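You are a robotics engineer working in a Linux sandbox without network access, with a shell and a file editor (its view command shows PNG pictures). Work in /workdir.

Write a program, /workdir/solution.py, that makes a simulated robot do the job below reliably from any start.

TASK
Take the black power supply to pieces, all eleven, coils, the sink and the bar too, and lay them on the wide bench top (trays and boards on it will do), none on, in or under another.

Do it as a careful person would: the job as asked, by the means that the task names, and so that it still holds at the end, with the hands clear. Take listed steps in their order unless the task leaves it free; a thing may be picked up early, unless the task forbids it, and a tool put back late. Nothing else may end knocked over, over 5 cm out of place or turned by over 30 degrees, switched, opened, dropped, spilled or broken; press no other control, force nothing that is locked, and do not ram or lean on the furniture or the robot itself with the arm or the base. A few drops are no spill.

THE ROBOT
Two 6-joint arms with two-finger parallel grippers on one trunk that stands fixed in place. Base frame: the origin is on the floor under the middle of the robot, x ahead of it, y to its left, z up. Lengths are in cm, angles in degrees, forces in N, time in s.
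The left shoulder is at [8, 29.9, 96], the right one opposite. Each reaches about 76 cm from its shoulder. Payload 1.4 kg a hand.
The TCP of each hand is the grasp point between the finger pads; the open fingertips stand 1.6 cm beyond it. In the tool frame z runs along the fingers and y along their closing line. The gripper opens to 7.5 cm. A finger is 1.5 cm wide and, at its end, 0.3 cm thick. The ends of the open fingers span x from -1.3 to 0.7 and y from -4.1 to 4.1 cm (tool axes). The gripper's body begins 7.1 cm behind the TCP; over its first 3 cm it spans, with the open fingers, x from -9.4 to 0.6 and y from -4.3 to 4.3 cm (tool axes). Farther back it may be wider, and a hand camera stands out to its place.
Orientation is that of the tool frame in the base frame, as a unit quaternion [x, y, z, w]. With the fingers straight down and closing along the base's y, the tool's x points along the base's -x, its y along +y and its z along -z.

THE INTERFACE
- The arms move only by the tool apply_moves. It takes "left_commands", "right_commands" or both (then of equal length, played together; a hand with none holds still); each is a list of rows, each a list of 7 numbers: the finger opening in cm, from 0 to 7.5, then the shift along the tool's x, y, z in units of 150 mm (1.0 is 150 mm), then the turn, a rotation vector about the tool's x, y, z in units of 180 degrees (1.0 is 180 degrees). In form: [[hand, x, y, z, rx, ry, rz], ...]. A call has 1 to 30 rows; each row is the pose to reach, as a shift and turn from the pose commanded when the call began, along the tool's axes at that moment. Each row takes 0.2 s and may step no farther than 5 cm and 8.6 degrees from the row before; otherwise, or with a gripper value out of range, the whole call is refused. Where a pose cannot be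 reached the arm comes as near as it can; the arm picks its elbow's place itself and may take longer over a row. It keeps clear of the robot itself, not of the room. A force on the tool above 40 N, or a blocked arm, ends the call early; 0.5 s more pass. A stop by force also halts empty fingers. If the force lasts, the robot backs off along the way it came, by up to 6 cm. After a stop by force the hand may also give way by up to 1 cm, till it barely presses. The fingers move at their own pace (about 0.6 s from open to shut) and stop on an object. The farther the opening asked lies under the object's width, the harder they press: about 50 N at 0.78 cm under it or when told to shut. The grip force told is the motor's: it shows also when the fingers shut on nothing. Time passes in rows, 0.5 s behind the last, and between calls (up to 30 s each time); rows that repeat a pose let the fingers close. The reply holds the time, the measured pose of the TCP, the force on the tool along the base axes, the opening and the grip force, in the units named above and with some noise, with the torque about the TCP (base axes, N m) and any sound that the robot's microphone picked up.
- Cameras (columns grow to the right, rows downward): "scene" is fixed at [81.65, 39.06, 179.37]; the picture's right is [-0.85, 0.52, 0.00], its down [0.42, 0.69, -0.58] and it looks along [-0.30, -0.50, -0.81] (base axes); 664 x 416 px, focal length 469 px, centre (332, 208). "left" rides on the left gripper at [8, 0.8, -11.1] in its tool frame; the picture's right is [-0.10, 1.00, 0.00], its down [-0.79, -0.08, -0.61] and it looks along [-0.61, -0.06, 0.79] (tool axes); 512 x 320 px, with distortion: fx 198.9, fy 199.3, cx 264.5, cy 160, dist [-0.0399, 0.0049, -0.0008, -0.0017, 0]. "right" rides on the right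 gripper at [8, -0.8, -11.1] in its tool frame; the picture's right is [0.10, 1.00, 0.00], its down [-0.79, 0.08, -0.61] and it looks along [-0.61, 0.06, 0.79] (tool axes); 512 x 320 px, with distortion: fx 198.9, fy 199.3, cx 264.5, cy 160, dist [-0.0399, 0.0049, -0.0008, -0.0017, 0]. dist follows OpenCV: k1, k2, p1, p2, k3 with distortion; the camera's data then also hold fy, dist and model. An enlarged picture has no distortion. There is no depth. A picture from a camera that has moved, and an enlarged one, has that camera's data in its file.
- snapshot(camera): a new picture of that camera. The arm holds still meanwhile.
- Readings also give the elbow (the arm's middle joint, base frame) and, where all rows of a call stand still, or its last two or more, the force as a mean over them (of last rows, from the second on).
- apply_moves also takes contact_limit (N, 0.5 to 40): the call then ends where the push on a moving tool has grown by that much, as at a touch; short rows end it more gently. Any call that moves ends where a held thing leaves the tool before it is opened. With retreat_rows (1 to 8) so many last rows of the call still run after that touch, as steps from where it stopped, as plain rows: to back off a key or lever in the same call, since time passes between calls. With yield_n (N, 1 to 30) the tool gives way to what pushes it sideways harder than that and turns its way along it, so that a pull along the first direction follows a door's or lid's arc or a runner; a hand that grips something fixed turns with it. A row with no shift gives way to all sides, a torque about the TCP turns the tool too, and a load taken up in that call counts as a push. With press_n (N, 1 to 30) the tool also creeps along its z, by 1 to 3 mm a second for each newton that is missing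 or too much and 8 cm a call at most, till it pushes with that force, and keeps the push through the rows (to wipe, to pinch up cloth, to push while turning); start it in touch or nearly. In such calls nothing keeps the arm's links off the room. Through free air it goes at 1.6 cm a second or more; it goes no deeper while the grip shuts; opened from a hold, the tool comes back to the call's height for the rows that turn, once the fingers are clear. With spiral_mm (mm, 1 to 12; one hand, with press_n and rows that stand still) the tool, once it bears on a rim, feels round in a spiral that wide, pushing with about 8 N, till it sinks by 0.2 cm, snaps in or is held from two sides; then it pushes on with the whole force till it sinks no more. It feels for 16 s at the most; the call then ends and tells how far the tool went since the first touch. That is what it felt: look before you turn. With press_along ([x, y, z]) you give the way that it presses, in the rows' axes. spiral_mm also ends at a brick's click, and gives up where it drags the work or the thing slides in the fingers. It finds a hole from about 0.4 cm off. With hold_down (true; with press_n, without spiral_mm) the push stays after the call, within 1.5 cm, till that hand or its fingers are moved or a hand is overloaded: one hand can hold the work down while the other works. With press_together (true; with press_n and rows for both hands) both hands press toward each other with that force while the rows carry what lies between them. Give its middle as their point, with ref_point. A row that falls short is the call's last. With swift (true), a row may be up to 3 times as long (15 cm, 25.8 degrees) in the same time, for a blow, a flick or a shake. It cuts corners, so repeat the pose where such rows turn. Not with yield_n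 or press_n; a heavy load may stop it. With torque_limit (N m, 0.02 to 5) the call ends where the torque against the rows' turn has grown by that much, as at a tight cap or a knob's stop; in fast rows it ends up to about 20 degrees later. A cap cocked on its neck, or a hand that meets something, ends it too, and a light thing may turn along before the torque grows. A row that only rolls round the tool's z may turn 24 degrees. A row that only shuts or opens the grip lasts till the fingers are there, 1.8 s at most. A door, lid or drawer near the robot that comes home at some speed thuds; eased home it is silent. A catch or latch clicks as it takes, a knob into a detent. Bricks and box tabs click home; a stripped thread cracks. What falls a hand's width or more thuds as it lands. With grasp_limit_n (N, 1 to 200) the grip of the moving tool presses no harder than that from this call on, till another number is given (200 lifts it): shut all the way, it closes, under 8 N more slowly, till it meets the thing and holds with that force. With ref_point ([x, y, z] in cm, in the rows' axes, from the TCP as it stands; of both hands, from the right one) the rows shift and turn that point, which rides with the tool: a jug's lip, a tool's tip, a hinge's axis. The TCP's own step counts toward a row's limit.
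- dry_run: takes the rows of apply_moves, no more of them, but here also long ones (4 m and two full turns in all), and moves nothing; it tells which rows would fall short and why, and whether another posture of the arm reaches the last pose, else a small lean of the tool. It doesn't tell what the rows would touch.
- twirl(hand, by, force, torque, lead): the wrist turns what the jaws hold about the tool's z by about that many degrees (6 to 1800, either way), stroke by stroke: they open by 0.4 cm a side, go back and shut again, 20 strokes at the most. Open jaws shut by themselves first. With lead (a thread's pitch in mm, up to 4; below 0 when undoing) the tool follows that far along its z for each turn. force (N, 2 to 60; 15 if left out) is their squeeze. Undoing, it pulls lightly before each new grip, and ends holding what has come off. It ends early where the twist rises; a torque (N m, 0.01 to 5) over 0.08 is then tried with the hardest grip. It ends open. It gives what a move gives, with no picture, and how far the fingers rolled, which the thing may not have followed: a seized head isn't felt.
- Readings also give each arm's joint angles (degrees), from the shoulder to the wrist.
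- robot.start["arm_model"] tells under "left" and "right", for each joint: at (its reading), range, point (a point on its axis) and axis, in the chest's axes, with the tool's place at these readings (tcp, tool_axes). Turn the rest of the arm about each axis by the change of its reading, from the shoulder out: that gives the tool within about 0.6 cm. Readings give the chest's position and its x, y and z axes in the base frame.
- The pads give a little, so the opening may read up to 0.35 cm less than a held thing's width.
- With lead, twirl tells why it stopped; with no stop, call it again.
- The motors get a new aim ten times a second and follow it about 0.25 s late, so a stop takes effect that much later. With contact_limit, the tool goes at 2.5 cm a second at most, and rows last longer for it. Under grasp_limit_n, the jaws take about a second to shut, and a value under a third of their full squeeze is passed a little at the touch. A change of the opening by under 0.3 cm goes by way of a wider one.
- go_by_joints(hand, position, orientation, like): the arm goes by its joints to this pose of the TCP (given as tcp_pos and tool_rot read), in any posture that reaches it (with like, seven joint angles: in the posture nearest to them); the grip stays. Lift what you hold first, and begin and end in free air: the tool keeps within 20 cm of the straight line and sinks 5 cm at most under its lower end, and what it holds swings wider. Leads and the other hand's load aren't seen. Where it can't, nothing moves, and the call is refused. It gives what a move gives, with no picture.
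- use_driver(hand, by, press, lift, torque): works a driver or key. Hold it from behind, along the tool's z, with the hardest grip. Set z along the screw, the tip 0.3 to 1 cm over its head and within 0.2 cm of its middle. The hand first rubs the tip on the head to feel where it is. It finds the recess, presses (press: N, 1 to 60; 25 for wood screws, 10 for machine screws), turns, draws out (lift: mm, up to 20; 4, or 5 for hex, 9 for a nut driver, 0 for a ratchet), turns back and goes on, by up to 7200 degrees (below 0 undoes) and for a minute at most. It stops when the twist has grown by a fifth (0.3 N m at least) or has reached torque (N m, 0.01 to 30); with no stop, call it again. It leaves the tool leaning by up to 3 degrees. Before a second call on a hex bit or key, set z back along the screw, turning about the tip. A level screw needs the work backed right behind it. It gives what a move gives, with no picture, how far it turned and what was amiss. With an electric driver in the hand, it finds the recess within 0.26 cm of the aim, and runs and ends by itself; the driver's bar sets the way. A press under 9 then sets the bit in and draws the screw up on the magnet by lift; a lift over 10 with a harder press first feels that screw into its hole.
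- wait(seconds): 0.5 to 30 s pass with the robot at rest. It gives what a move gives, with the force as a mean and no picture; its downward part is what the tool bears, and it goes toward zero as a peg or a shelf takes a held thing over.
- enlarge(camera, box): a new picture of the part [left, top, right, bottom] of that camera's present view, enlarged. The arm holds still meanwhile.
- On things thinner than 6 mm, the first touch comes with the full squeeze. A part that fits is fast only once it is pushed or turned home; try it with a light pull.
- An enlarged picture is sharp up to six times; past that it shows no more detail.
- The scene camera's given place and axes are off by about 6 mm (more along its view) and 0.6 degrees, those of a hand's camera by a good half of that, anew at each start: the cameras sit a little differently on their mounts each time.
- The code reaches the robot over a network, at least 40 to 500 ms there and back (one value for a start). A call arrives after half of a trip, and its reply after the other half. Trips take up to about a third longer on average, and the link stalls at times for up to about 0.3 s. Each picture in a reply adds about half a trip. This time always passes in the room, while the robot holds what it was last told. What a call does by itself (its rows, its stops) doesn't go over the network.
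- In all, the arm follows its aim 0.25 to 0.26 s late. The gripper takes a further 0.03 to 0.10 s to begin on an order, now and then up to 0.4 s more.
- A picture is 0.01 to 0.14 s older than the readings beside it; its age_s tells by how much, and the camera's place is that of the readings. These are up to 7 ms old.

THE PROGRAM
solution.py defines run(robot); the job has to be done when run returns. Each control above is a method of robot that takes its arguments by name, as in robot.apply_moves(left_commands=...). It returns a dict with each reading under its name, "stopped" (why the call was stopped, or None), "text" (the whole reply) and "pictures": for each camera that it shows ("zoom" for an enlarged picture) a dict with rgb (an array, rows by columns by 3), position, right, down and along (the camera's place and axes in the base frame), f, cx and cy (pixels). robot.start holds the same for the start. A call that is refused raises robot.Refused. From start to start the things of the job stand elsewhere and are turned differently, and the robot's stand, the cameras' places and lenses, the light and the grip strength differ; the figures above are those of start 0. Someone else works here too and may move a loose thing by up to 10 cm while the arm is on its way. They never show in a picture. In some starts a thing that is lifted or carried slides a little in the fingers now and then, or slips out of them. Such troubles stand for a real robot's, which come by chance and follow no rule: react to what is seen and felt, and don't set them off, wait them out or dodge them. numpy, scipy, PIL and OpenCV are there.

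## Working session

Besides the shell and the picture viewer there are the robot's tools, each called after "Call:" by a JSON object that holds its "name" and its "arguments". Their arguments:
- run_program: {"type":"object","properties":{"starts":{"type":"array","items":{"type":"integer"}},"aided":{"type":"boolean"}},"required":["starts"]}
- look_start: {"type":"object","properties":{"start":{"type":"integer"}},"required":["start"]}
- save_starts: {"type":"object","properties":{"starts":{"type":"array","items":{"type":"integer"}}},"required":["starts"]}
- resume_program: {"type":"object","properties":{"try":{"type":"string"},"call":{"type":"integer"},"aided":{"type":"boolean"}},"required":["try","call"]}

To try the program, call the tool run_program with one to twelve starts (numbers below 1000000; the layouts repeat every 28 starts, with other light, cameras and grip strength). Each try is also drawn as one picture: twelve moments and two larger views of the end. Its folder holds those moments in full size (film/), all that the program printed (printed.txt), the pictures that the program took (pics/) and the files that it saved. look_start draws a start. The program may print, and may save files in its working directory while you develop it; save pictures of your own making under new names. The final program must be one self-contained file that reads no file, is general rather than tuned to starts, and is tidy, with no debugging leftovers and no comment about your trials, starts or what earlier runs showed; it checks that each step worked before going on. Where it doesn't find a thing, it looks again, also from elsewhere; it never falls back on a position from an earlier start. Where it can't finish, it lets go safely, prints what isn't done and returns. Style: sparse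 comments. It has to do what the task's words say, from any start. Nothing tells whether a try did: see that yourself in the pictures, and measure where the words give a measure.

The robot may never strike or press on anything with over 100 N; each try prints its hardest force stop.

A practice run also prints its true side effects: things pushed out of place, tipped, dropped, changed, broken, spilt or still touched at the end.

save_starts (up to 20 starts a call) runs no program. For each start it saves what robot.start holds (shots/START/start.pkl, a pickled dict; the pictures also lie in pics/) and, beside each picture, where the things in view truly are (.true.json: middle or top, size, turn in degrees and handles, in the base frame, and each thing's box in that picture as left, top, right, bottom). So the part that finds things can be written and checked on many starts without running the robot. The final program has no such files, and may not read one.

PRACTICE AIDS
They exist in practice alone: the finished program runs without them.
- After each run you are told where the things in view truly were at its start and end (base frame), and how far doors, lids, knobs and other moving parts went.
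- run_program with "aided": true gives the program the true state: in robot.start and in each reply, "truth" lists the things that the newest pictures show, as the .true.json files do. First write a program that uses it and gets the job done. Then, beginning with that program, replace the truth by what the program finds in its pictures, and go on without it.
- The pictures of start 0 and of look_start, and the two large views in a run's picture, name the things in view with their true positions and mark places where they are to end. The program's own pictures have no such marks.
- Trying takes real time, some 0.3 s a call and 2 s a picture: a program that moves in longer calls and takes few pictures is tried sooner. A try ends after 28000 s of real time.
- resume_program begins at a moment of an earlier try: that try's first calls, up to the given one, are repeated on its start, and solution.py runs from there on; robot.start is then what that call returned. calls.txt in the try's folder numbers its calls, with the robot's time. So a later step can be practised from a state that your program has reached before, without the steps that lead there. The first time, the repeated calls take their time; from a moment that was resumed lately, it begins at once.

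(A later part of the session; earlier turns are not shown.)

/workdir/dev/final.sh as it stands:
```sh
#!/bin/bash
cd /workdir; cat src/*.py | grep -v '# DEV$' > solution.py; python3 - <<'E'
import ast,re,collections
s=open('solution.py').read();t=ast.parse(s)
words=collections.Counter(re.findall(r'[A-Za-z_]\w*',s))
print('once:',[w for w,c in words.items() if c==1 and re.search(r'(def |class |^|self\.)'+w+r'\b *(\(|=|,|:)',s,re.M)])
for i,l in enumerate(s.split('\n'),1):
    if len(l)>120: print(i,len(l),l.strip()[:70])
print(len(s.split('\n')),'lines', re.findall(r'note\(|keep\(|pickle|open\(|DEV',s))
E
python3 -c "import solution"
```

```bash
cd /workdir; sed -n 520,974p src/d_job.py
```

```text
            raise Trouble("the screw does not come out")
        arm.load, load = name, self.world(head * [1, 1, 0] + corners((-0.9, 0.9, -0.9, 0.9, 8.1, 10.3)))
        self.lift(arm, p, R, load - 1.5 * UP, [2.5 * UP])
        self.lay(arm, p, R, load)
        self.confirm(arm, name)

    def lift_hood(self):
        self.park(self.left)
        for swing in (-25, 25, 0):
            self.look(self.right, swing)
        for y in (-22, -42):
            self.survey(self.right, y)
        arm, grip = self.choose_grip([self.right, self.left], TAB, (0, 90, 180, 270), range(10, 71, 5),
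                                     [(0, k * UP) for k in (0, 5, 11.5)])
        note('hood', arm.name, grip)  # DEV
        if arm is self.left:
            self.park(self.right)
        self.look(arm)
        width = 3.15 if grip[1] % 180 else 0.25
        p, R = self.hover(arm, grip, width + 2.4)
        self.descend(arm, p, R)
        self.close_on(arm, width, 0.2 + width / 10)
        arm.load, load, (p, R) = "hood", self.seat("hood"), arm.pose()
        self.belief.loosen_supply(0.5, 2)
        for height in (2, 4.5, 7.5, 10, 10.4):
            stop = arm.approach(p + height * UP, R, step=0.7, hold=1)
            note('hood up', arm.pose()[0] - p, to_rv(arm.pose()[1] @ R.T), arm.get('ft_force'), arm.width)  # DEV
            self.check_hold(arm, width, stop)
        if arm.pose()[0][2] < p[2] + 9:
            raise Trouble("the hood does not come off")
        self.lay(arm, p, R, load)
        self.confirm(arm, "hood")
        self.park(arm)

    def pull(self, arm, name):
        start, slack, width = arm.pose(), arm.lag(), arm.width
        for rise in (2.8, 1.2, 1.2, 1.2, 1.2, 1.2):
            if self.right.lag() > -1:
                self.right.move(self.pressing, step=0.7, hold=2)
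                note('pressed again', self.right.lag(), self.right.get('ft_force'))  # DEV
            stop = arm.shift(rise * UP, step=0.3, hold=1)
            note('pull', arm.lag() - slack, arm.pose()[0][2] - start[0][2], arm.get('ft_force'), arm.width)  # DEV
            risen = arm.pose()[0][2] > start[0][2] + 1.2
            if "pop" in arm.reply["text"] or risen and arm.lag() - slack < 1.2 and arm.width > width - 0.5:
                self.loose.add(name)
            if name in self.loose:
                arm.load = name
            self.check_hold(arm, width, stop)
            if risen and name in self.loose:
                return
        arm.move([start], step=0.5)
        raise Trouble("it does not come loose")

    def take_out(self, name):
        arm, (tip, turn, leans, opening, width) = self.left, GRIPS[name]
        where = ON_FLOOR if name == "board" else ON_BOARD
        if self.holding != where or self.right.adrift:
            self.release()
            self.arrange()
            self.memorize(SIDES[:2])
            self.hold_down(where)
        else:
            self.memorize(SIDES[:1])
        self.survey(arm, self.work_pose[1] + 28)
        self.look(arm, 20)
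        _, grip = self.choose_grip([arm], tip, [turn], leans, [(0, 0 * UP), (0, 3 * UP)])
        p, R = self.hover(arm, grip, opening)
        self.descend(arm, p, R)
        if name == "bar":
            arm.grip(0)
            if arm.width > width + 0.45:
                arm.grip(opening)
                arm.shift(0.4 * UP)
        self.close_on(arm, width)
        p, R = arm.pose()
        load = self.world(corners(bounds(PIECES[name])))
        self.pull(arm, name)
        self.belief.loosen_supply(0.3, 1)
        if name == "board":
            self.release()
        self.lift(arm, p, R, load, WAYS_OUT.get(name, [(0, 0, 0)]) @ self.belief.supply[0].T)
        self.lay(arm, p, R, load)
        if name != "coils":
            self.confirm(arm, name)

    def locate(self, arm, box, shape, reach, turns, step=0.2):
        """Where the shape, expected in the box, is seen from where the hand is."""
        cam = arm.photo(box, 10 + 8 * reach)
        axes, middle = box_axes(box)[0], np.r_[box.mean(0)[:2], box[:, 2].min()]
        R = rz(np.degrees(np.arctan2(axes[0, 1], axes[0, 0])))
        score, seen = match_shape(cam.into(R, middle), shape, reach, turns, step)
        R = cam.R.T @ seen.R
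        found = (corners(bounds(shape.boxes)) - seen.c) @ R.T + cam.c
        note('locate %.2f' % score, found.mean(0) - box.mean(0), to_rv(R)[2]); keep(arm, cam.pic, 'locate', seen=(seen.R, seen.c), shape=shape.__dict__)  # DEV
        return score, found

    def plan_pick(self, arm, hull, parts, obstacles, spare=0.05, play=1.4):
        """The best grip on a loose thing: merit, the hand's pose, the way out, width and opening; or None."""
        obstacles = [box for box in obstacles if box_distance(hull.mean(0), [box]) < 18]
        clutter = self.bench.foreign(self.known() + [hull], 4)
        grips = grips_on(hull, parts, play)
        ps, Rs, widths, openings, merits = grips
        tips = np.tile(lattice((-0.7, 0.6, 2), (-0.5, 0.5, 2), (0, TIP[2], 2)), (len(ps), 1, 1))
        tips[..., 1] *= openings[:, None]
        points = ps[:, None] + tips @ tr(Rs)
        rooms = np.minimum(box_distance(points, obstacles + parts), points[..., 2] - BENCH_Z).min(1)
        ps, Rs, widths, openings, merits, rooms = (v[rooms > spare] for v in (*grips, rooms))
        if not len(ps):
            return None
        margins = np.minimum(arm.margin(ps, Rs), arm.margin(ps + 3 * UP, Rs))
        merits = merits + np.where(margins > 5 * spare, 0.2 * np.minimum(margins, 12), -np.inf)
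        for p, R in self.tried:
            merits -= 3 * ((norm(ps - p) < 1.5) & (norm(to_rv(Rs @ R.T)) < 25))
        hopes, best = merits - 7 * np.exp(-np.minimum(rooms, 0.7) / 0.3), (-np.inf,)
        for i in np.argsort(-hopes)[:1500]:
            if hopes[i] <= best[0] + 0.1:
                break
            p, R = ps[i], Rs[i]
            shut, wide = (p + hand_points(w, 0.8) @ R.T for w in (max(widths[i] - 0.3, 0), openings[i]))
            for up in (unit(UP - R[:, 1] * R[2, 1]), -R[:, 2]):
                path = np.vstack([np.outer((0, 0.8, 1.6, 2.4), up), 3 * up + np.outer((0, 1, 2, 4), UP)])[:, None]
                room = min(clearance(wide + path, obstacles + parts), clearance(shut + path[::2], obstacles))
                merit, swept = merits[i] - 7 * np.exp(-min(room, 0.7) / 0.3), wide + path
                if room > spare and merit > best[0] and (swept[..., 2] > self.bench.at(clutter, swept)).all():
                    best = merit, p, R, up, widths[i], openings[i]
        return best if len(best) > 1 else None

    def plan_parting(self, pair, spare=0.05):
        """The best grip on one coil of the pair, that coil's box and the other's; or None."""
        others = [box for name, box in self.bench.laid.items() if name != "coils"] + self.known()[:1]
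        plans = [(self.plan_pick(self.left, a, [a], others + [b], spare), a, b)
                 for a, b in itertools.permutations(halves(pair))]
        return max((plan for plan in plans if plan[0]), key=lambda plan: plan[0][0], default=None)

    def part_coils(self):
        arm, pair = self.left, self.bench.laid["coils"]
        shape = Shape(np.array(PIECES["coils"]) - [4.3, 4.3, -3.6, -3.6, 1.4, 1.4],
                      [e for x in (-1.25, 1.25) for e in outline(x - 0.62, x + 0.62, -1.15, 1.15, 3.7)])
        if norm(arm.pose()[0] - pair.mean(0)) > 15:
            arm.travel(*arm.viewpoint(pair.mean(0), 24), 7.5)
        for _ in range(4):
            score, pair = self.locate(arm, pair, shape, 2, range(-12, 13, 4))
            plan = self.plan_parting(pair)
            if score < 0.3 or plan is None:
                self.astray = dict.fromkeys(("coils", "second coil"), self.bench.laid.pop("coils").mean(0))
                raise Trouble("the coils do not stand as they were put")
            (_, p, R, up, width, opening), taken, left = plan
            if norm(arm.pose()[0] - p - 4 * UP) < 2.5 and abs(to_rv(R @ arm.pose()[1].T)[2]) < 20:
                break
            top = p + (FREE_AIR - lowest(p, R)) * UP
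            arm.travel(top, arm.leaned(top, R), opening)
            arm.move([(p + 4 * UP, arm.leaned(p + 4 * UP, R))])
        arm.grip(opening)
        self.descend(arm, p, R, up)
        self.close_on(arm, width)
        arm.load, self.bench.laid["coils"], (p, R) = "second coil", left, arm.pose()
        self.lift(arm, p, R, taken + 1.5 * UP, [3 * UP], 1.2)
        self.lay(arm, p, R, taken)
        self.confirm(arm, "second coil")
        self.confirm(arm, "coils")

    # Pieces that went astray

    def seek(self, arm, name, centre, reach, others):
        """Looks at the place from three sides: how sure it is that the piece is there, and its box."""
        body, cams = BODIES[name], []
        half, beside = reach + body.size.max() / 3, name != "hood" and self.in_supply(centre, 6)
        for swing, tilt in SIDES:
            arm.travel(*arm.viewpoint(centre, 21 + half, swing * arm.sign, tilt), 7.5)
            tied = beside and self.sight(arm)
            cam = arm.photo(centre + corners((-half, half, -half, half, -2, 3)))
            cams.append((cam.into(*self.belief.supply), tied))
        if beside and not any(tied for _, tied in cams):
            self.find_supply(arm)
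            raise Trouble("the supply has moved")
        cams, play = [self.from_supply(cam) for cam, _ in cams], 0.35 if all(tied for _, tied in cams) else 1
        score, box = search_hood(cams, centre) if name == "hood" else (0, None)
        if score < 0.52:
            views = [self.view(cam, name, others) for cam in cams]
            if name == "coils" and "second coil" in self.astray and not others:
                score, box = search_coils(views, self.solids(), centre, reach, play)
            else:
                score, box = search(body, views, self.solids() + others, centre, reach, play)
        note('seek', name, arm.name, centre, reach, '%.2f' % score, box.mean(0), box_axes(box)[0][:, 2]); [keep(arm, c.pic, 'seek', boxes=body.parts_in(box), args=(name, c.R, c.c, self.solids() + others, centre, reach), play=play) for c in cams]  # DEV
        return score, box

    def candidates(self, arm, name, centres, others):
        """Rough finds about these places: a clear one at once, the two best of the rest at the end."""
        found = []
        for centre in centres:
            centre[0] = np.clip(centre[0], max(self.bench.edge + 5, 32), self.bench.edge + 28)
            if norm(centre[:2] - [6, 30 * arm.sign]) < 70:
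                found.append(self.seek(arm, name, centre, 13, others))
                if found[-1][0] > 1:
                    yield found.pop()
        yield from [f for f in sorted(found, key=lambda f: -f[0])[:2] if f[0] > FOUND / 2]

    def find(self, arm, name, others):
        """Seeks the piece from where it was last known back to the supply, then all round; its box or None."""
        if name in self.spotted | self.set_down:
            score, box = self.seek(arm, name, self.astray[name], 4, others)
            if score > (0.6 * FOUND if name in self.set_down and self.on_bare_bench(box) else 2 * FOUND):
                return box
        last, guess = np.r_[self.astray[name][:2], BENCH_Z + 3], (FOUND / 3, None)
        home = last if name in self.set_down else self.world(3 * UP)
        line = np.linspace(home, last, int(norm(last - home) / 16 + 1.55))[::-1]
        for centres in (line, last + 18 * rz(np.arange(0, 360, 60))[..., 0]):
            for first, rough in self.candidates(arm, name, centres, others):
                score, box = self.seek(arm, name, rough.mean(0), 4, others)
                likely = name not in self.set_down if self.in_supply(box.mean(0)) else self.on_bare_bench(box)
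                if score > (FOUND if likely else 2 * FOUND):
                    return box
                merit = min((first + score) / 2, 1.5 * score)
                if likely and norm((box - rough).mean(0)) < 2.5 and merit > guess[0]:
                    guess = merit, box
            if guess[0] > 0.8 * FOUND:
                break
        return guess[1]

    def work_free(self, arm, box):
        """Raises what is held a little, to the side where it clears the tabs of the chassis."""
        (p, R), slack, width = arm.aim(), arm.lag(), arm.width
        points = self.local(BODIES[arm.load].rim @ box_axes(box)[0] + box.mean(0)) + np.outer(range(2, 9), UP)[:, None]
        walls = [corners(wall) for wall in CHASSIS]
        aside = max(lattice((0, 0, 1), (-2, 2, 9), (0, 0, 1)),
                    key=lambda by: min(box_distance(points + by, walls).min(), 0.5) - 0.1 * norm(by))
        aside = self.belief.supply[0] @ aside
        way = [(p + by, R) for by in (UP, 2 * UP + aside, 3.3 * UP + aside)]
        self.check_hold(arm, width, arm.move(way, step=0.6, hold=1))
        note('free', aside, arm.lag() - slack, arm.get('ft_force'), arm.width)  # DEV
        if arm.lag() - slack > 2.4:
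            arm.move([(p, R)], step=0.6)
            arm.load = None
            raise Trouble("it is stuck")
        return aside

    def come_over(self, arm, name, box, others, p, R):
        """Brings the hand above p; gives the shift of the piece's box as it is seen from there."""
        top, middle = p + max(max(FREE_AIR, box[:, 2].max() + 2) - lowest(p, R), 0) * UP, self.local(box.mean(0))
        arm.travel(top, arm.leaned(top, R), 7.5)
        if name == "hood":
            return 0
        if self.in_supply(box.mean(0), 3) and self.sight(arm, 3):
            return self.world(middle) - box.mean(0)
        return self.register(arm, name, box, others, 1)[1]

    def plan_push(self, arm, body, box, obstacles):
        """A level stroke of the shut fingers that shoves a thing toward bare bench: start, end, tool axes; or None."""
        field, parts, middle = Field(obstacles, box.mean(0), 20), body.parts_in(box), box.mean(0)
        clutter = self.bench.foreign(self.known() + [box], 4)
        room, fingers = self.bench.room(self.known()), hand_points(0, 1)
        inner, steps, best = body.inner @ box_axes(box)[0] + middle, np.arange(-7, 11, 0.5), (-np.inf,)
        for angle in self.belief.x[44] + np.arange(0, 360, 30):
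            ahead, aside, _ = rz(angle).T
            moved = inner + np.outer(range(20), ahead)[:, None]
            need = np.argmax(np.r_[self.bench.at(room, moved).min(1) > 2, True])
            free = np.argmax(np.r_[self.bench.at(clutter, moved).max(1) > BENCH_Z + 5, True]) - 2
            jam = field.sunk(moved[:need + 1] + 0.3 * UP)
            free, jam = min(free, np.argmax(np.r_[jam > jam[0] + 0.02, True]) + 2), jam.max()
            if ahead[0] < -0.45 or free < 2:
                continue
            for turn, lean, offset, depth in lattice((0, 270, 4), (0, 45, 4), (-0.4, 0.4, 5), (-0.25, 0.3, 3)):
                R = hand(angle + turn, lean)
                touch = middle + offset * body.size.max() * aside + depth * np.ptp(box[:, 2]) * UP
                line = touch + np.outer(steps, ahead) - R @ TIP
                points = line[:, None] + fingers @ R.T
                apart = box_distance(points, parts).min(1)
                start = np.argmax(apart < 0.45) - 1
                if apart.min() > -0.45 or start < 0:
                    continue
                down = points[start] + np.outer(range(8), UP)[:, None]
                spare = min(field.at(down).min(), box_distance(down, parts).min())
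                clear = (field.at(points) > 0.2) & (points[..., 2] > self.bench.at(clutter, points))
                length = min(np.argmin(np.r_[clear[start:].all(1), False]) / 2 - 1.5, need + 1, free, 11)
                p, end = line[start], line[start] + (length + 1) * ahead
                merit = (length - 1.3 * need - 25 * jam - 4 * abs(offset) - 2 * depth - 7 * np.exp(-spare / 0.3)
                         - 4 * sum(norm(p - q) < 2 for q, _ in self.tried))
                if (spare > 0.1 and length > 1 and merit > best[0]
                        and arm.margin(np.array([p, p + 3 * UP, end]), np.array([R] * 3)).min() > 2):
                    best = merit, p, end, R
        return best[1:] or None

    def push(self, arm, name, box, others):
        """Shoves a piece that gives no grip; False where that cannot be done either."""
        plan = self.plan_push(arm, BODIES[name], box, self.solids() + others)
        if plan is None:
            return False
        start, end, R = plan
        self.tried.append((start, R))
        note('push', name, self.local(start), self.local(end), self.belief.supply[0].T @ R[:, 2])  # DEV
        self.park(arm.other)
        shift = self.come_over(arm, name, box, others, start + 3 * UP, R)
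        arm.grip(0)
        self.descend(arm, start + shift, R)
        arm.approach(end + shift, R, step=0.5, contact_limit=14)
        there = arm.pose()[0]
        arm.approach(there + unit(start - end) * 0.7 + 0.3 * UP, R, step=0.7)
        self.astray[name] = box.mean(0) + there - start
        self.spotted.discard(name)
        self.failures[name] += 1
        self.belief.loosen_supply(2, 6)
        return True

    def best_pick(self, arms, name, box, others):
        """An arm and its grip, or None. The second arm and narrow openings are for when nothing else is good."""
        best = (-np.inf, None)
        for (spare, play), arm in itertools.product(((0.05, 1.4), (-0.1, 0.8)), arms):
            if best[0] < -5:
                plan = self.plan_pick(arm, box, BODIES[name].parts_in(box), self.solids() + others, spare, play)
                if plan and plan[0] - arms.index(arm) > best[0]:
                    best = plan[0] - arms.index(arm), (arm, plan)
        return best[1]

    def pick_up(self, arm, plan, name, box, others):
        _, p, R, up, width, opening = plan
        self.tried.append((p, R))
        note('pick', name, arm.name, '%.1f' % plan[0], 'pad', p + R @ PAD - box.mean(0), 'along', R[:, 2], 'close', R[:, 1], 'up', up, '%.1f %.1f' % (width, opening))  # DEV
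        shift = self.come_over(arm, name, box, others, p + 3 * up, R)
        p, box = p + shift, box + shift
        arm.grip(opening + 0.8 * (name == "hood"))
        self.descend(arm, p, R, up)
        arm.grip(0)
        if not 0.45 * width < arm.width < opening - 0.2:
            raise Trouble("the grip missed")
        arm.load, (p, R) = name, arm.pose()
        self.spotted.clear()
        self.set_down.discard(name)
        if name == "hood":
            self.lift(arm, p, R, box - UP, [2 * up])
        else:
            swing = min(p[2] - norm(box - p).max() * np.clip(3.2 - np.trace(levelling(box, -R[:, 2])), 0, 1),
                        box[:, 2].min(), lowest(p, R) + 2)
            self.lift(arm, p, R, swing * UP[None], [self.work_free(arm, box)])
        self.bench.laid.update({"the other coil": others[0]} if others else {})
        try:
            self.lay(arm, p, R, box)
        finally:
            self.bench.laid.pop("the other coil", None)
        self.tried.clear()
        self.confirm(arm, name)
        self.park(arm)

    def put_off(self, name):
        self.missing[name] = self.astray.pop(name)
        self.tried.clear()

    def recover(self):
        """Finds what is astray, and moves a piece of it that does not lie apart on the bench."""
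        side = np.mean(list(self.astray.values()), 0)[1] - self.work_pose[1]
        seeker, boxes = self.left if side > -9 else self.right, {}
        self.park(seeker.other)
        for name in list(self.astray):
            box = self.find(seeker, name, list(boxes.values()))
            if box is None or self.failures[name] > 7:
                self.put_off(name)
            else:
                boxes[name], self.astray[name] = box, box.mean(0)
                self.spotted.add(name)
        seats = [self.seat(name) for name in boxes]
        near = 1.8 if "hood" in boxes else 0.7
        if all(box_distance(box, seats).max() < near and self.failures[name] < 3 for name, box in boxes.items()):
            self.astray.clear()
            self.spotted.clear()
            return
        for name, box in sorted(boxes.items(), key=lambda item: -item[1][:, 2].max()):
            others = [b for n, b in boxes.items() if n != name and n in self.astray]
            taken = self.known() + others + [self.world(corners(HOLDER_ROOM))] * ("board" in self.seated)
            if on_bench(box) and self.bench.room(taken)[self.bench.cover(box)].min() > 0.7:
                self.bench.laid[name] = upright(box)
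                del self.astray[name]
                continue
            first = self.right if name == "hood" else seeker
            shove = name != "hood" and self.failures[name] in (4, 6)
            pick = None if shove else self.best_pick([first, first.other], name, box, others)
            if pick and pick[0] is not seeker:
                self.park(seeker)
                box = self.seek(seeker.other, name, box.mean(0), 4, others)[1]
                pick = self.best_pick([seeker.other], name, box, others)
                self.park(seeker.other)
            if pick:
                return self.pick_up(*pick, name, box, others)
            if on_bench(box) and np.trace(levelling(box)) > 2.985 and self.bench.apart(box, self.known() + others):
                self.bench.laid[name] = upright(box)
                del self.astray[name]
        for name in self.astray:
            if self.push(seeker, name, boxes[name], [b for n, b in boxes.items() if n != name and n in self.astray]):
                return self.park(seeker)
        self.park(seeker)
        if self.astray:
            raise Trouble("it cannot be got at")

    def step(self):
        name = self.todo[0]
        if self.work_pose is None:
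            self.prepare()
        elif self.astray:
            self.release()
            self.recover()
        elif name in SCREWS:
            self.unscrew(name)
        elif name == "hood":
            self.lift_hood()
        elif name == "second coil":
            self.part_coils()
        else:
            self.take_out(name)

    def back_off(self):
        """Puts down what a hand still holds, notes what may be astray, and takes both hands clear."""
        name = self.todo[0] if self.todo else None
        if self.turned.get(name, 0) > SCREW_HOLDS:
            self.astray.setdefault(name, self.seat(name).mean(0))
        for arm in (self.left, self.right):
            if arm is self.right and self.holding:
                self.release()
                continue
            if arm.load:
                pair = arm.load == "coils" and not self.astray
                self.astray.update(dict.fromkeys(("coils", "second coil") if pair else [arm.load], arm.pose()[0]))
            if arm.opening == 0 and arm.width > 0.1:
                arm.move([arm.pose()], step=0.6)
                if arm.load:
                    arm.shift(-min(lowest(*arm.pose()) - BENCH_Z, 14) * UP, step=0.5, contact_limit=6)
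            arm.load = None
            if arm.opening == 0:
                arm.grip(arm.width + 1.4)
            self.park(arm)

    def attempt(self, action):
        name = next(iter(self.astray), (self.todo or STEPS)[0])
        try:
            action()
            return True
        except Exception as trouble:
            print(f"{name}: {trouble}")
            self.failures[name] += 1
            return False

    def take_clear(self):
        return any(self.attempt(self.back_off) for _ in range(3))

    def work(self):
        while self.todo and max(self.failures.values()) < 10:
            if not self.attempt(self.step) and not self.take_clear():
                return


def run(robot):
    job = Job(robot)
    job.work()
    if job.missing:
        job.astray, job.missing, job.failures = job.missing, {}, dict.fromkeys(STEPS, 0)
        job.work()
    left = ["taking the hands clear"] * (not job.take_clear()) + job.todo + list(job.missing)
    print("Not done: " + ", ".join(left) if left else "Done.")
```

```bash
cd /workdir; cat src/c_search.py; sed -n 1,60p src/b_vision.py
```

```text
# Colours against the bench's, as logarithms: lightness, red over green, yellow over blue.
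BLACK, GREY, SILVER, BROWN = (-1.35, 0, -0.07), (-0.7, 0, -0.02), (-0.35, 0.02, 0.02), (-0.8, 0.08, 0.1)
BEIGE, YELLOW, RUST = (-0.4, 0.05, 0.18), (-0.5, 0.08, 0.72), (-1.0, 0.4, 0.85)
MUSTARD, BRASS = (-0.7, 0.12, 0.45), [(-0.6, 0.26, 1.0), (-1.5, 0.3, 0.9), (-0.2, 0.12, 0.6)]
SHADE = [(-0.25, 0.01, 0.04), (-0.6, 0.03, 0.09)]
TONE_STEP, TONE_BINS = np.array([0.2, 0.03, 0.05]), (16, 32, 32)


def likeness(tone, colours):
    total = 0
    for colour in colours:
        spread = np.array([0.33, 0.035, 0.05]) + np.abs(colour) * [0, 0.2, 0.1]
        total += np.exp(-0.5 * (((tone - colour) / spread) ** 2).sum(-1)) * (TONE_STEP / spread).prod() / 15.7
    return total / len(colours)


class Body:
    """A piece as coloured boxes, given at its seat in the supply, with points on its faces and edges."""

    def __init__(self, boxes, *colours):
        self.seat = corners(bounds(boxes)).mean(0)
        self.parts = [corners(b) - self.seat for b in boxes]
        self.hull = corners(bounds(boxes)) - self.seat
        self.colours = colours + colours[-1:] * (len(boxes) - len(colours))
        self.size = box_axes(self.hull)[1]
        spacing = np.sqrt(self.size @ np.roll(self.size, 1) / 60)
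        skin, rims, axes = [], [], np.eye(3)
        for part, box in enumerate(self.parts):
            size, middle = box_axes(box)[1], box.mean(0)
            n = np.maximum(np.round(size / spacing), 1).astype(int)
            cells = lattice(*[(-half, half, m) for half, m in zip(size * (n - 1) / n / 2, n)])
            for k, s in itertools.product(range(3), (-1, 1)):
                i, j = (k + 1) % 3, (k + 2) % 3
                for p in middle + np.unique(cells * (1 - axes[k]), axis=0) + s * axes[k] * size / 2:
                    if box_distance(p + 0.03 * s * axes[k], self.parts) > 0:
                        skin.append((p, s * axes[k] * (size / n)[[i, j]].prod(), part))
                for t, a in itertools.product((-1, 1), np.unique(cells[:, k])):
                    p = middle + a * axes[k] + (s * axes[i] + t * axes[j]) * size / 2
                    rims.append((p, axes[k] * size / n, s * axes[i], t * axes[j]))
        self.skin, self.normals, self.part = map(np.array, zip(*skin))
        self.rim, self.along, *self.sides = np.swapaxes(rims, 0, 1)
        self.inner = np.vstack([box.mean(0) + np.maximum(box_axes(box)[1] / 2 - 0.45, 0) * lattice(*[(-1, 1, 4)] * 3)
                                for box in self.parts[:3]])

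    def parts_in(self, box):
        return [part @ box_axes(box)[0] + box.mean(0) for part in self.parts]


BODIES = {name: Body([(x - 0.58, x + 0.58, y - 0.58, y + 0.58, 8.5, 10)], BRASS) for name, (x, y) in SCREWS.items()}
BODIES.update({
    "hood": Body([(-7.5, 7.5, -7, 7, 8.3, 8.4), (-7.5, -7.4, -7, 7, 0.3, 8.3), (7.4, 7.5, -7, 7, 0.3, 8.3),
                  (-1.6, 1.6, -0.12, 0.12, 8.4, 10.6)], [BLACK]),
    "fan": Body(PIECES["fan"], [BLACK]),
    "bar": Body(PIECES["bar"], [BROWN]),
    "sink": Body(PIECES["sink"], [SILVER, GREY, GREY, BLACK]),
    "coils": Body(PIECES["coils"][:1], [BEIGE, YELLOW, YELLOW, RUST]),
    "second coil": Body(PIECES["coils"][1:], [BEIGE, YELLOW, YELLOW, RUST]),
    "core": Body(PIECES["core"], [BROWN]),
    "board": Body(PIECES["board"] + [(x - 0.8, x + 0.8, y - 0.8, y + 0.8, 1, 4.4) for x, y in CAPS],
                  [MUSTARD], [BLACK, YELLOW], [YELLOW], [BLACK]),
})
PAIR = Body(PIECES["coils"], BODIES["coils"].colours[0])
PAIR.part[:] = 0


def halves(pair):
    half = (pair[2] - pair[0]) / 2
    return [pair - np.outer([0, 0, 1, 1] * 2, half), pair + np.outer([1, 1, 0, 0] * 2, half)]


def log_colours(cam):
    rgb = cam.pic["rgb"].astype(np.float32)
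    return np.log(cv2.resize(rgb, None, fx=0.5, fy=0.5, interpolation=cv2.INTER_AREA) + 12)


def cast(cam, boxes):
    """For the picture at half its size: the rays, their depth, and which box each meets (-1: the bench)."""
    rays = cam.ray(np.dstack(np.indices(np.array(cam.pic["rgb"].shape[:2]) // 2)[::-1]) * 2 + 0.5)
    depth = (BENCH_Z - cam.c[2]) / np.minimum(rays[..., 2], -0.01)
    shown = np.full(depth.shape, -1)
    for i, box in enumerate(boxes):
        axes, size = box_axes(box)
        d, c = rays @ axes.T + 1e-9, axes @ (box.mean(0) - cam.c)
        near, far = (c / d - np.abs(size / 2 / d)).max(2), (c / d + np.abs(size / 2 / d)).min(2)
        hit = (0 < near) & (near < far) & (near < depth)
        depth[hit], shown[hit] = near[hit], i
    return rays, depth, shown


def change(cam, boxes, past):
    """How each pixel on the boxes differs from earlier pictures (inf: not known), in all and shadows aside; its box."""
    rays, depth, shown = cast(cam, boxes)
    points, now = cam.c + rays * depth[..., None], log_colours(cam)
    light = now.mean(2)
    noise = 0.01 + 0.25 * (cv2.blur(light ** 2, (5, 5)) - cv2.blur(light, (5, 5)) ** 2)
    least = np.full((2, *depth.shape), np.inf)
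    alike = [(old, then) for old, then in past if unit(old.c - then[0].mean(0)) @ unit(cam.c - then[0].mean(0)) > 0.93]
    for old, then in alike[:-3][:1] + alike[-3:]:
        u = (old.project(points) / 2 - 0.25).astype(np.float32)
        farthest = cv2.remap(cv2.dilate(cast(old, then)[1], np.ones((3, 3))), u, None, cv2.INTER_NEAREST)
        known = (shown >= 0) & ((points - old.c) @ old.R[2] < farthest + 0.3)
        if known.sum() > 500:
            image = log_colours(old)
            now_as_then = now + np.median((cv2.remap(image, u, None, cv2.INTER_LINEAR) - now)[known], 0)
            for shift in lattice((-1.5, 1.5, 7), (-1.5, 1.5, 7)).astype(np.float32):
                d = cv2.remap(image, u + shift, None, cv2.INTER_LINEAR) - now_as_then
                darker, hue = d.mean(2), d[..., 0] - d[..., 2]
                shade = darker.clip(0, 0.8)
                miss = [cv2.blur(v ** 2 + 2 * (np.abs(hue) - k).clip(0) ** 2, (5, 5))
                        for v, k in ((darker, 0), (darker - shade, 0.2 * shade))]
                least = np.where(known, np.minimum(least, miss / noise), least)
    return *np.sqrt(np.abs(least)), shown


class View:
    """A picture weighed pixel by pixel: does it look more like the body than like the known thing it should show?"""

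    def __init__(self, cam, body, fixed, loose, seat, past, bench):
        self.cam = cam
        rgb, (rays, self.depth, shown) = log_colours(cam), cast(cam, fixed + loose)
        bare, clutter, fingers = -1, -2, -3
        shown[(shown == bare) & bench.at(bench.clutter(fixed[0]), cam.c + rays * self.depth[..., None])] = clutter
        across, down = np.moveaxis(rays @ cam.R[:2].T, 2, 0)
        shown[(down > -0.05) & (np.abs(np.abs(across) - 0.28 - 0.5 * down) < 0.08 + 0.5 * down)] = fingers
        self.depth[shown == fingers] = 0

        # What looks as it did earlier is not the body, unless it is the body in its seat.
        differs, unlike, box = change(cam, fixed + seat, past)
        self.differs = differs  # DEV
        in_seat, same = box >= len(fixed), np.clip(2 * (1.1 - differs), 0, 1)
        other = np.interp(differs, (1.1, 2.1), (0, 0.3)) + np.interp(unlike, (1.1, 5), (0, 0.5))
        other *= np.isfinite(differs)
        self.edges = edge_maps(cam.pic, 1)
        self.edges *= cv2.resize(cv2.erode(same * ~in_seat, np.ones((3, 3))), None, fx=2, fy=2) < 0.5

        rgb = cv2.morphologyEx(rgb, cv2.MORPH_OPEN, np.ones((3, 3)))
        white = np.percentile(rgb[shown == bare if np.sum(shown == bare) > 300 else shown > fingers], 65, 0)
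        tone = (rgb - white) @ [[1 / 3, 1, 0.5], [1 / 3, -1, 0.5], [1 / 3, 0, -1]]
        bins = np.ravel_multi_index((tone / TONE_STEP + [12, 10, 7]).astype(int).T, TONE_BINS, mode="clip").T
        usual, trust = 0.8 * likeness(tone, SHADE) * (shown == bare), np.where(in_seat | (other > 0.25), 0.02, 1)
        for label in np.unique(shown):
            counts = np.bincount(bins[shown == label], trust[shown == label], np.prod(TONE_BINS)).reshape(TONE_BINS)
            near = cv2.dilate((shown == label).astype(np.uint8), np.ones((11, 11) if label >= len(fixed) else (5, 5)))
            usual = np.maximum(usual, near * gaussian_filter(counts / counts.sum(), 1.0).ravel()[bins])
        odds = [np.log((likeness(tone, colours) + 1e-4) / (usual + 1e-4)) for colours in body.colours]
        odds = np.clip(np.array(odds) + 0.7, -1.2, np.where((shown == clutter) | (shown >= len(fixed)), 0, 2))
        self.odds = odds + np.where(in_seat, same * (1.5 - odds), same * (-1.2 - odds) + other * (2 - odds))

    def lookup(self, points):
        """Rows, columns, whether the points show, and the points in the camera's axes."""
        v = (points - self.cam.c) @ self.cam.R.T
        u = self.cam.f * v[..., :2] / np.maximum(v[..., 2:], 0.5) + self.cam.centre + 0.5
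        inside = self.cam.inside(u, 1)
        column, row = np.moveaxis((u * inside[..., None]).astype(np.int32), -1, 0)
        return row, column, inside & (v[..., 2] < self.depth[row // 2, column // 2] + 0.5), v

    def score(self, body, R, t, edges=True):
        eye = mv(tr(R), self.cam.c - t)
        row, column, shows, _ = self.lookup(body.skin @ tr(R) + t[:, None])
        facing = np.maximum(eye @ body.normals.T - (body.skin * body.normals).sum(1), 0) / norm(eye)[:, None]
        total = (np.where(shows, self.odds[body.part, row // 2, column // 2], -0.3) * facing).sum(1)
        total /= norm(body.normals).sum() / 4
        if edges:
            row, column, shows, v = self.lookup(body.rim @ tr(R) + t[:, None])
            d = body.along @ tr(self.cam.R @ R)
            d = d[..., :2] - v[..., :2] * d[..., 2:] / v[..., 2:]
            direction = np.round(np.arctan2(d[..., 1], d[..., 0]) / np.pi * 8 + 4).astype(int) % 8
            shows &= np.not_equal(*[eye @ side.T > (body.rim * side).sum(1) for side in body.sides])
            total += ((self.edges[direction, row, column] - 0.15) * shows * norm(d)).sum(1) / norm(body.along).sum() * 3
        return total


class Field:
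    """Distances to the bench and the solids on it, about a centre."""

    def __init__(self, solids, centre, span):
        n = int(4 * span) + 1
        self.grid = lattice((-span, span, n), (-span, span, n), (0, 20, 41)) + [*centre[:2], BENCH_Z]
        self.gaps = box_distance(self.grid, solids).reshape(n, n, 41).swapaxes(0, 1)

    def at(self, points):
        gaps = map_coordinates(self.gaps, np.moveaxis(points - self.grid[0], -1, 0) * 2, order=1, mode="nearest")
        return np.minimum(gaps, points[..., 2] - BENCH_Z)

    def sunk(self, inner):
        """The share of a body's inner points that lie in something solid."""
        return np.clip(1 - self.at(inner) / 0.3, 0, 1).mean(-1)


def search(body, views, solids, centre, reach, play, twins=False):
    """Score and box of the body's likeliest resting pose near the centre. With twins, it leaves room for another."""
    rng, field = np.random.default_rng(0), Field(solids, centre, reach + np.ceil(body.size.max() / 2))

    def score(R, t, edges=True):
        # t holds the place, then a small shift for the error of each view.
        seen = [view.score(body, R, t[:, 0] + t[:, k], edges) - 0.4 * norm(t[:, k] / play) ** 2
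                for k, view in enumerate(views, 1)]
        gap = field.at(np.vstack([body.skin, *body.parts]) @ tr(R) + t[:, :1]).min(1)
        sunk = field.sunk(body.inner @ tr(R) + t[:, :1])
        tilt = np.arccos(np.minimum(np.abs(R[:, 2]).max(1), 1))
        unlikely = np.maximum(0.25 * (gap - 0.3), -gap - 0.3).clip(0) + 2 * sunk + 0.4 * np.minimum(tilt, 0.25)
        return np.mean(seen, 0) - unlikely

    def together(R, t, scores):
        inner = body.inner @ tr(R[:, 0]) + t[:, 0, :1] - t[:, 1, :1]
        overlap = np.clip((body.size / 2 - np.abs(inner @ R[:, 1])).min(2) + 0.2, 0, 0.5).mean(1)
        return scores.max(1) + np.maximum(scores.min(1) - 8 * overlap, 0.2)

    def climb(R, t, merit, count, rounds, stride):
        best = merit(R, t)
        order = np.argsort(-best)[:count]
        R, t, best = R[order], t[order], best[order]
        spread = np.c_[[0.3 + body.size.max() / 8] + [0.5 * play * (stride < 0.5)] * len(views)]
        for _ in range(rounds):
            scale = stride * rng.random(R.shape[:-2] + (1,))
            S = from_rv((rng.normal(0, 30, R.shape[:-1]) * scale).reshape(-1, 3)).reshape(R.shape) @ R
            s = t + rng.normal(0, 1, t.shape) * scale[..., None] * spread
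            new = merit(S, s)
            better = new > best
            R[better], t[better], best[better] = S[better], s[better], new[better]
        return R, t

    grid, support = field.grid, field.at(field.grid)
    places = grid[(support > 0.2) & (support < body.size.max() / 2 + 0.5) & (norm((grid - centre)[:, :2]) < reach)]
    votes = 0
    for view in views:
        row, column, shows, _ = view.lookup(places)
        blur = int(np.median(body.size) * view.cam.f / norm(view.cam.c - centre) / 3) + 1
        votes += np.where(shows, cv2.blur(view.odds.max(0), (blur, blur))[row // 2, column // 2], -0.3)
    chance = np.exp(votes / (0.25 + body.size.max() / 8))
    t = np.zeros((2400, len(views) + 1, 3))
    t[:, 0] = rng.choice(places, len(t), p=chance / chance.sum())
    R = Rotation.random(len(t), rng).as_matrix()
    R[::2] = rz(rng.uniform(0, 360, len(t) // 2)) @ rng.choice(Rotation.create_group("O").as_matrix(), len(t) // 2)
    R[::4] = rz(rng.uniform(0, 360, len(t) // 4))
    for stage in ((2400, 2, 1), (600, 8, 0.7)):
        R, t = climb(R, t, lambda R, t: score(R, t, False), *stage)
    if twins:
        pairs = rng.integers(len(R), size=(40000, 2))
        pairs = pairs[np.argsort(-together(R[pairs], t[pairs], score(R, t)[pairs]))[:150]]
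        R, t = R[pairs], t[pairs]
    for stage in ((200, 24, 0.45), (60, 60, 0.25), (16, 100, 0.1)):
        R, t = climb(R, t, (lambda R, t: together(R, t, np.c_[score(R[:, 0], t[:, 0]), score(R[:, 1], t[:, 1])]))
                     if twins else score, *stage)
    R, t = (R[0], t[0]) if twins else (R, t)
    best = score(R, t)
    return best.max(), body.hull @ R[best.argmax()].T + t[best.argmax(), 0]


def search_coils(views, solids, centre, reach, play):
    """One of two stray coils, which may still lie side by side."""
    score, box = search(BODIES["coils"], views, solids, centre, reach, play, True)
    together, pair = search(PAIR, views, solids, centre, reach, play)
    print('pair %.2f %.2f' % (score, together))  # DEV
    return (together, halves(pair)[0]) if together > 0.85 * score else (score, box)


def search_hood(cams, centre):
    """Finds the hood by its labels, however it is tilted: a score and its box."""
    rng, top, found = np.random.default_rng(0), HOOD_TOP * UP, []
    for cam, tilt in itertools.product(cams, lattice((-28, 28, 3), (-28, 28, 3), (0, 0, 1))):
        image, T = brightness(cam.pic), from_rv(tilt)
        start = cam.into(T, np.r_[centre[:2], BENCH_Z + 3 * tilt.any()] + top - T @ top)
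        best = match_hood(start, image, 14, range(0, 360, 10), 0.4)
        for _ in range(120):
            T = from_rv(rng.normal(0, (5, 5, 2)))
            new = match_hood(best[1].into(T, top - T @ top + rng.normal(0, 0.8) * UP), image, 1.5, [0], 0.2)
            best = max(best, new, key=lambda match: match[0])
        seen, fits, _ = fit_hood(best[1], image, np.diag([4, 4, 4, 10, 10, 10]) ** 2)
        found.append((fits.mean(), (corners(HOOD) - seen.c) @ seen.R.T @ cam.R + cam.c))
    return max(found, key=lambda f: f[0])


def brightness(pic):
    return cv2.GaussianBlur(np.sqrt(pic["rgb"].astype(np.float32).mean(2) / 255), (0, 0), 0.6)


def outline(x0, x1, y0, y1, z, sign=0):
    c = np.array([(x0, y0, z), (x1, y0, z), (x1, y1, z), (x0, y1, z)], float)
    return [(c[i], c[(i + 1) % 4], sign) for i in range(4)]


def dots(edges, step=0.25):
    """Points along edges, with their direction and the sign of the step in brightness."""
    points, along, signs = [], [], []
    for a, b, sign in edges:
        a, b = np.array(a, float), np.array(b, float)
        n = max(2, int(norm(b - a) / step))
        points += list(a + (np.arange(n)[:, None] + 0.5) / n * (b - a))
        along += [unit(b - a)] * n
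        signs += [sign] * n
    return np.array(points), np.array(along), np.array(signs)


def seek_edges(cam, image, model, reach, least=0.035):
    points, along, signs = model
    u = cam.project(points)
    d = unit(cam.project(points + 0.05 * along) - u)
    n = np.c_[-d[:, 1], d[:, 0]]
    s = np.arange(-reach - 1, reach + 1.01, 0.5)
    line = u[:, None] + s[:, None] * n[:, None]
    profile = sum(map_coordinates(image, np.moveaxis(line + k * d[:, None], 2, 0)[::-1], order=1, mode="nearest")
                  for k in (-1, 0, 1)) / 3
    slope, s = profile[:, 2:] - profile[:, :-2], s[1:-1]
    slope = np.where(signs[:, None] == 0, np.abs(slope), slope * signs[:, None])
    j = np.clip(np.argmax(slope * np.exp(-0.3 * (s / reach) ** 2), 1), 1, len(s) - 2)
    a, b, c = (slope[np.arange(len(j)), j + k] for k in (-1, 0, 1))
    off = s[j] + 0.5 * np.clip(0.5 * (a - c) / np.minimum(a - 2 * b + c, -1e-6), -1, 1)
    return u + off[:, None] * n, n, (b > least) & cam.inside(u, 2)


def fit_edges(cam, image, model, spread, reaches=(12, 6, 3, 2, 2), least=0.035):
    """Moves the camera till the model's edges meet the picture's; gives the fit's information too."""
    points, start, prior = model[0], cam, np.linalg.inv(spread)
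    for reach in reaches:
        found, n, ok = seek_edges(cam, image, model, reach, least)
        scale = max(0.4, reach / 4)
        for _ in range(5):
            v = (points - cam.c) @ cam.R.T
            miss = ((cam.project(points) - found) * n).sum(1)
            a = np.c_[n, -(n * v[:, :2]).sum(1) / v[:, 2]] * cam.f / v[:, 2:] @ cam.R
            J = np.c_[-a, np.radians(np.cross(a, points - cam.c))]
            w = ok / (1 + (miss / scale) ** 2) ** 2 / (2 * scale) ** 2
            info = J.T @ (J * w[:, None])
            e = np.r_[cam.c - start.c, to_rv(cam.R.T @ start.R)]
            d = -np.linalg.solve(info + prior, J.T @ (w * miss) + prior @ e)
            cam = Camera(cam.pic, cam.R @ from_rv(d[3:]).T, cam.c + d[:3])
    miss = ((cam.project(points) - found) * n).sum(1)
    return cam, ok & (np.abs(miss) < 0.9), info
```

```bash
cd /workdir; dev/final.sh; cp solution.py dev/final_037.py; rm -rf dev/src_037; cp -r src dev/src_037; ls runs | tail -5
```

```text
once: []
2030 lines []
036_start243
036_start244
036_start245
036_start246
036_start247
```

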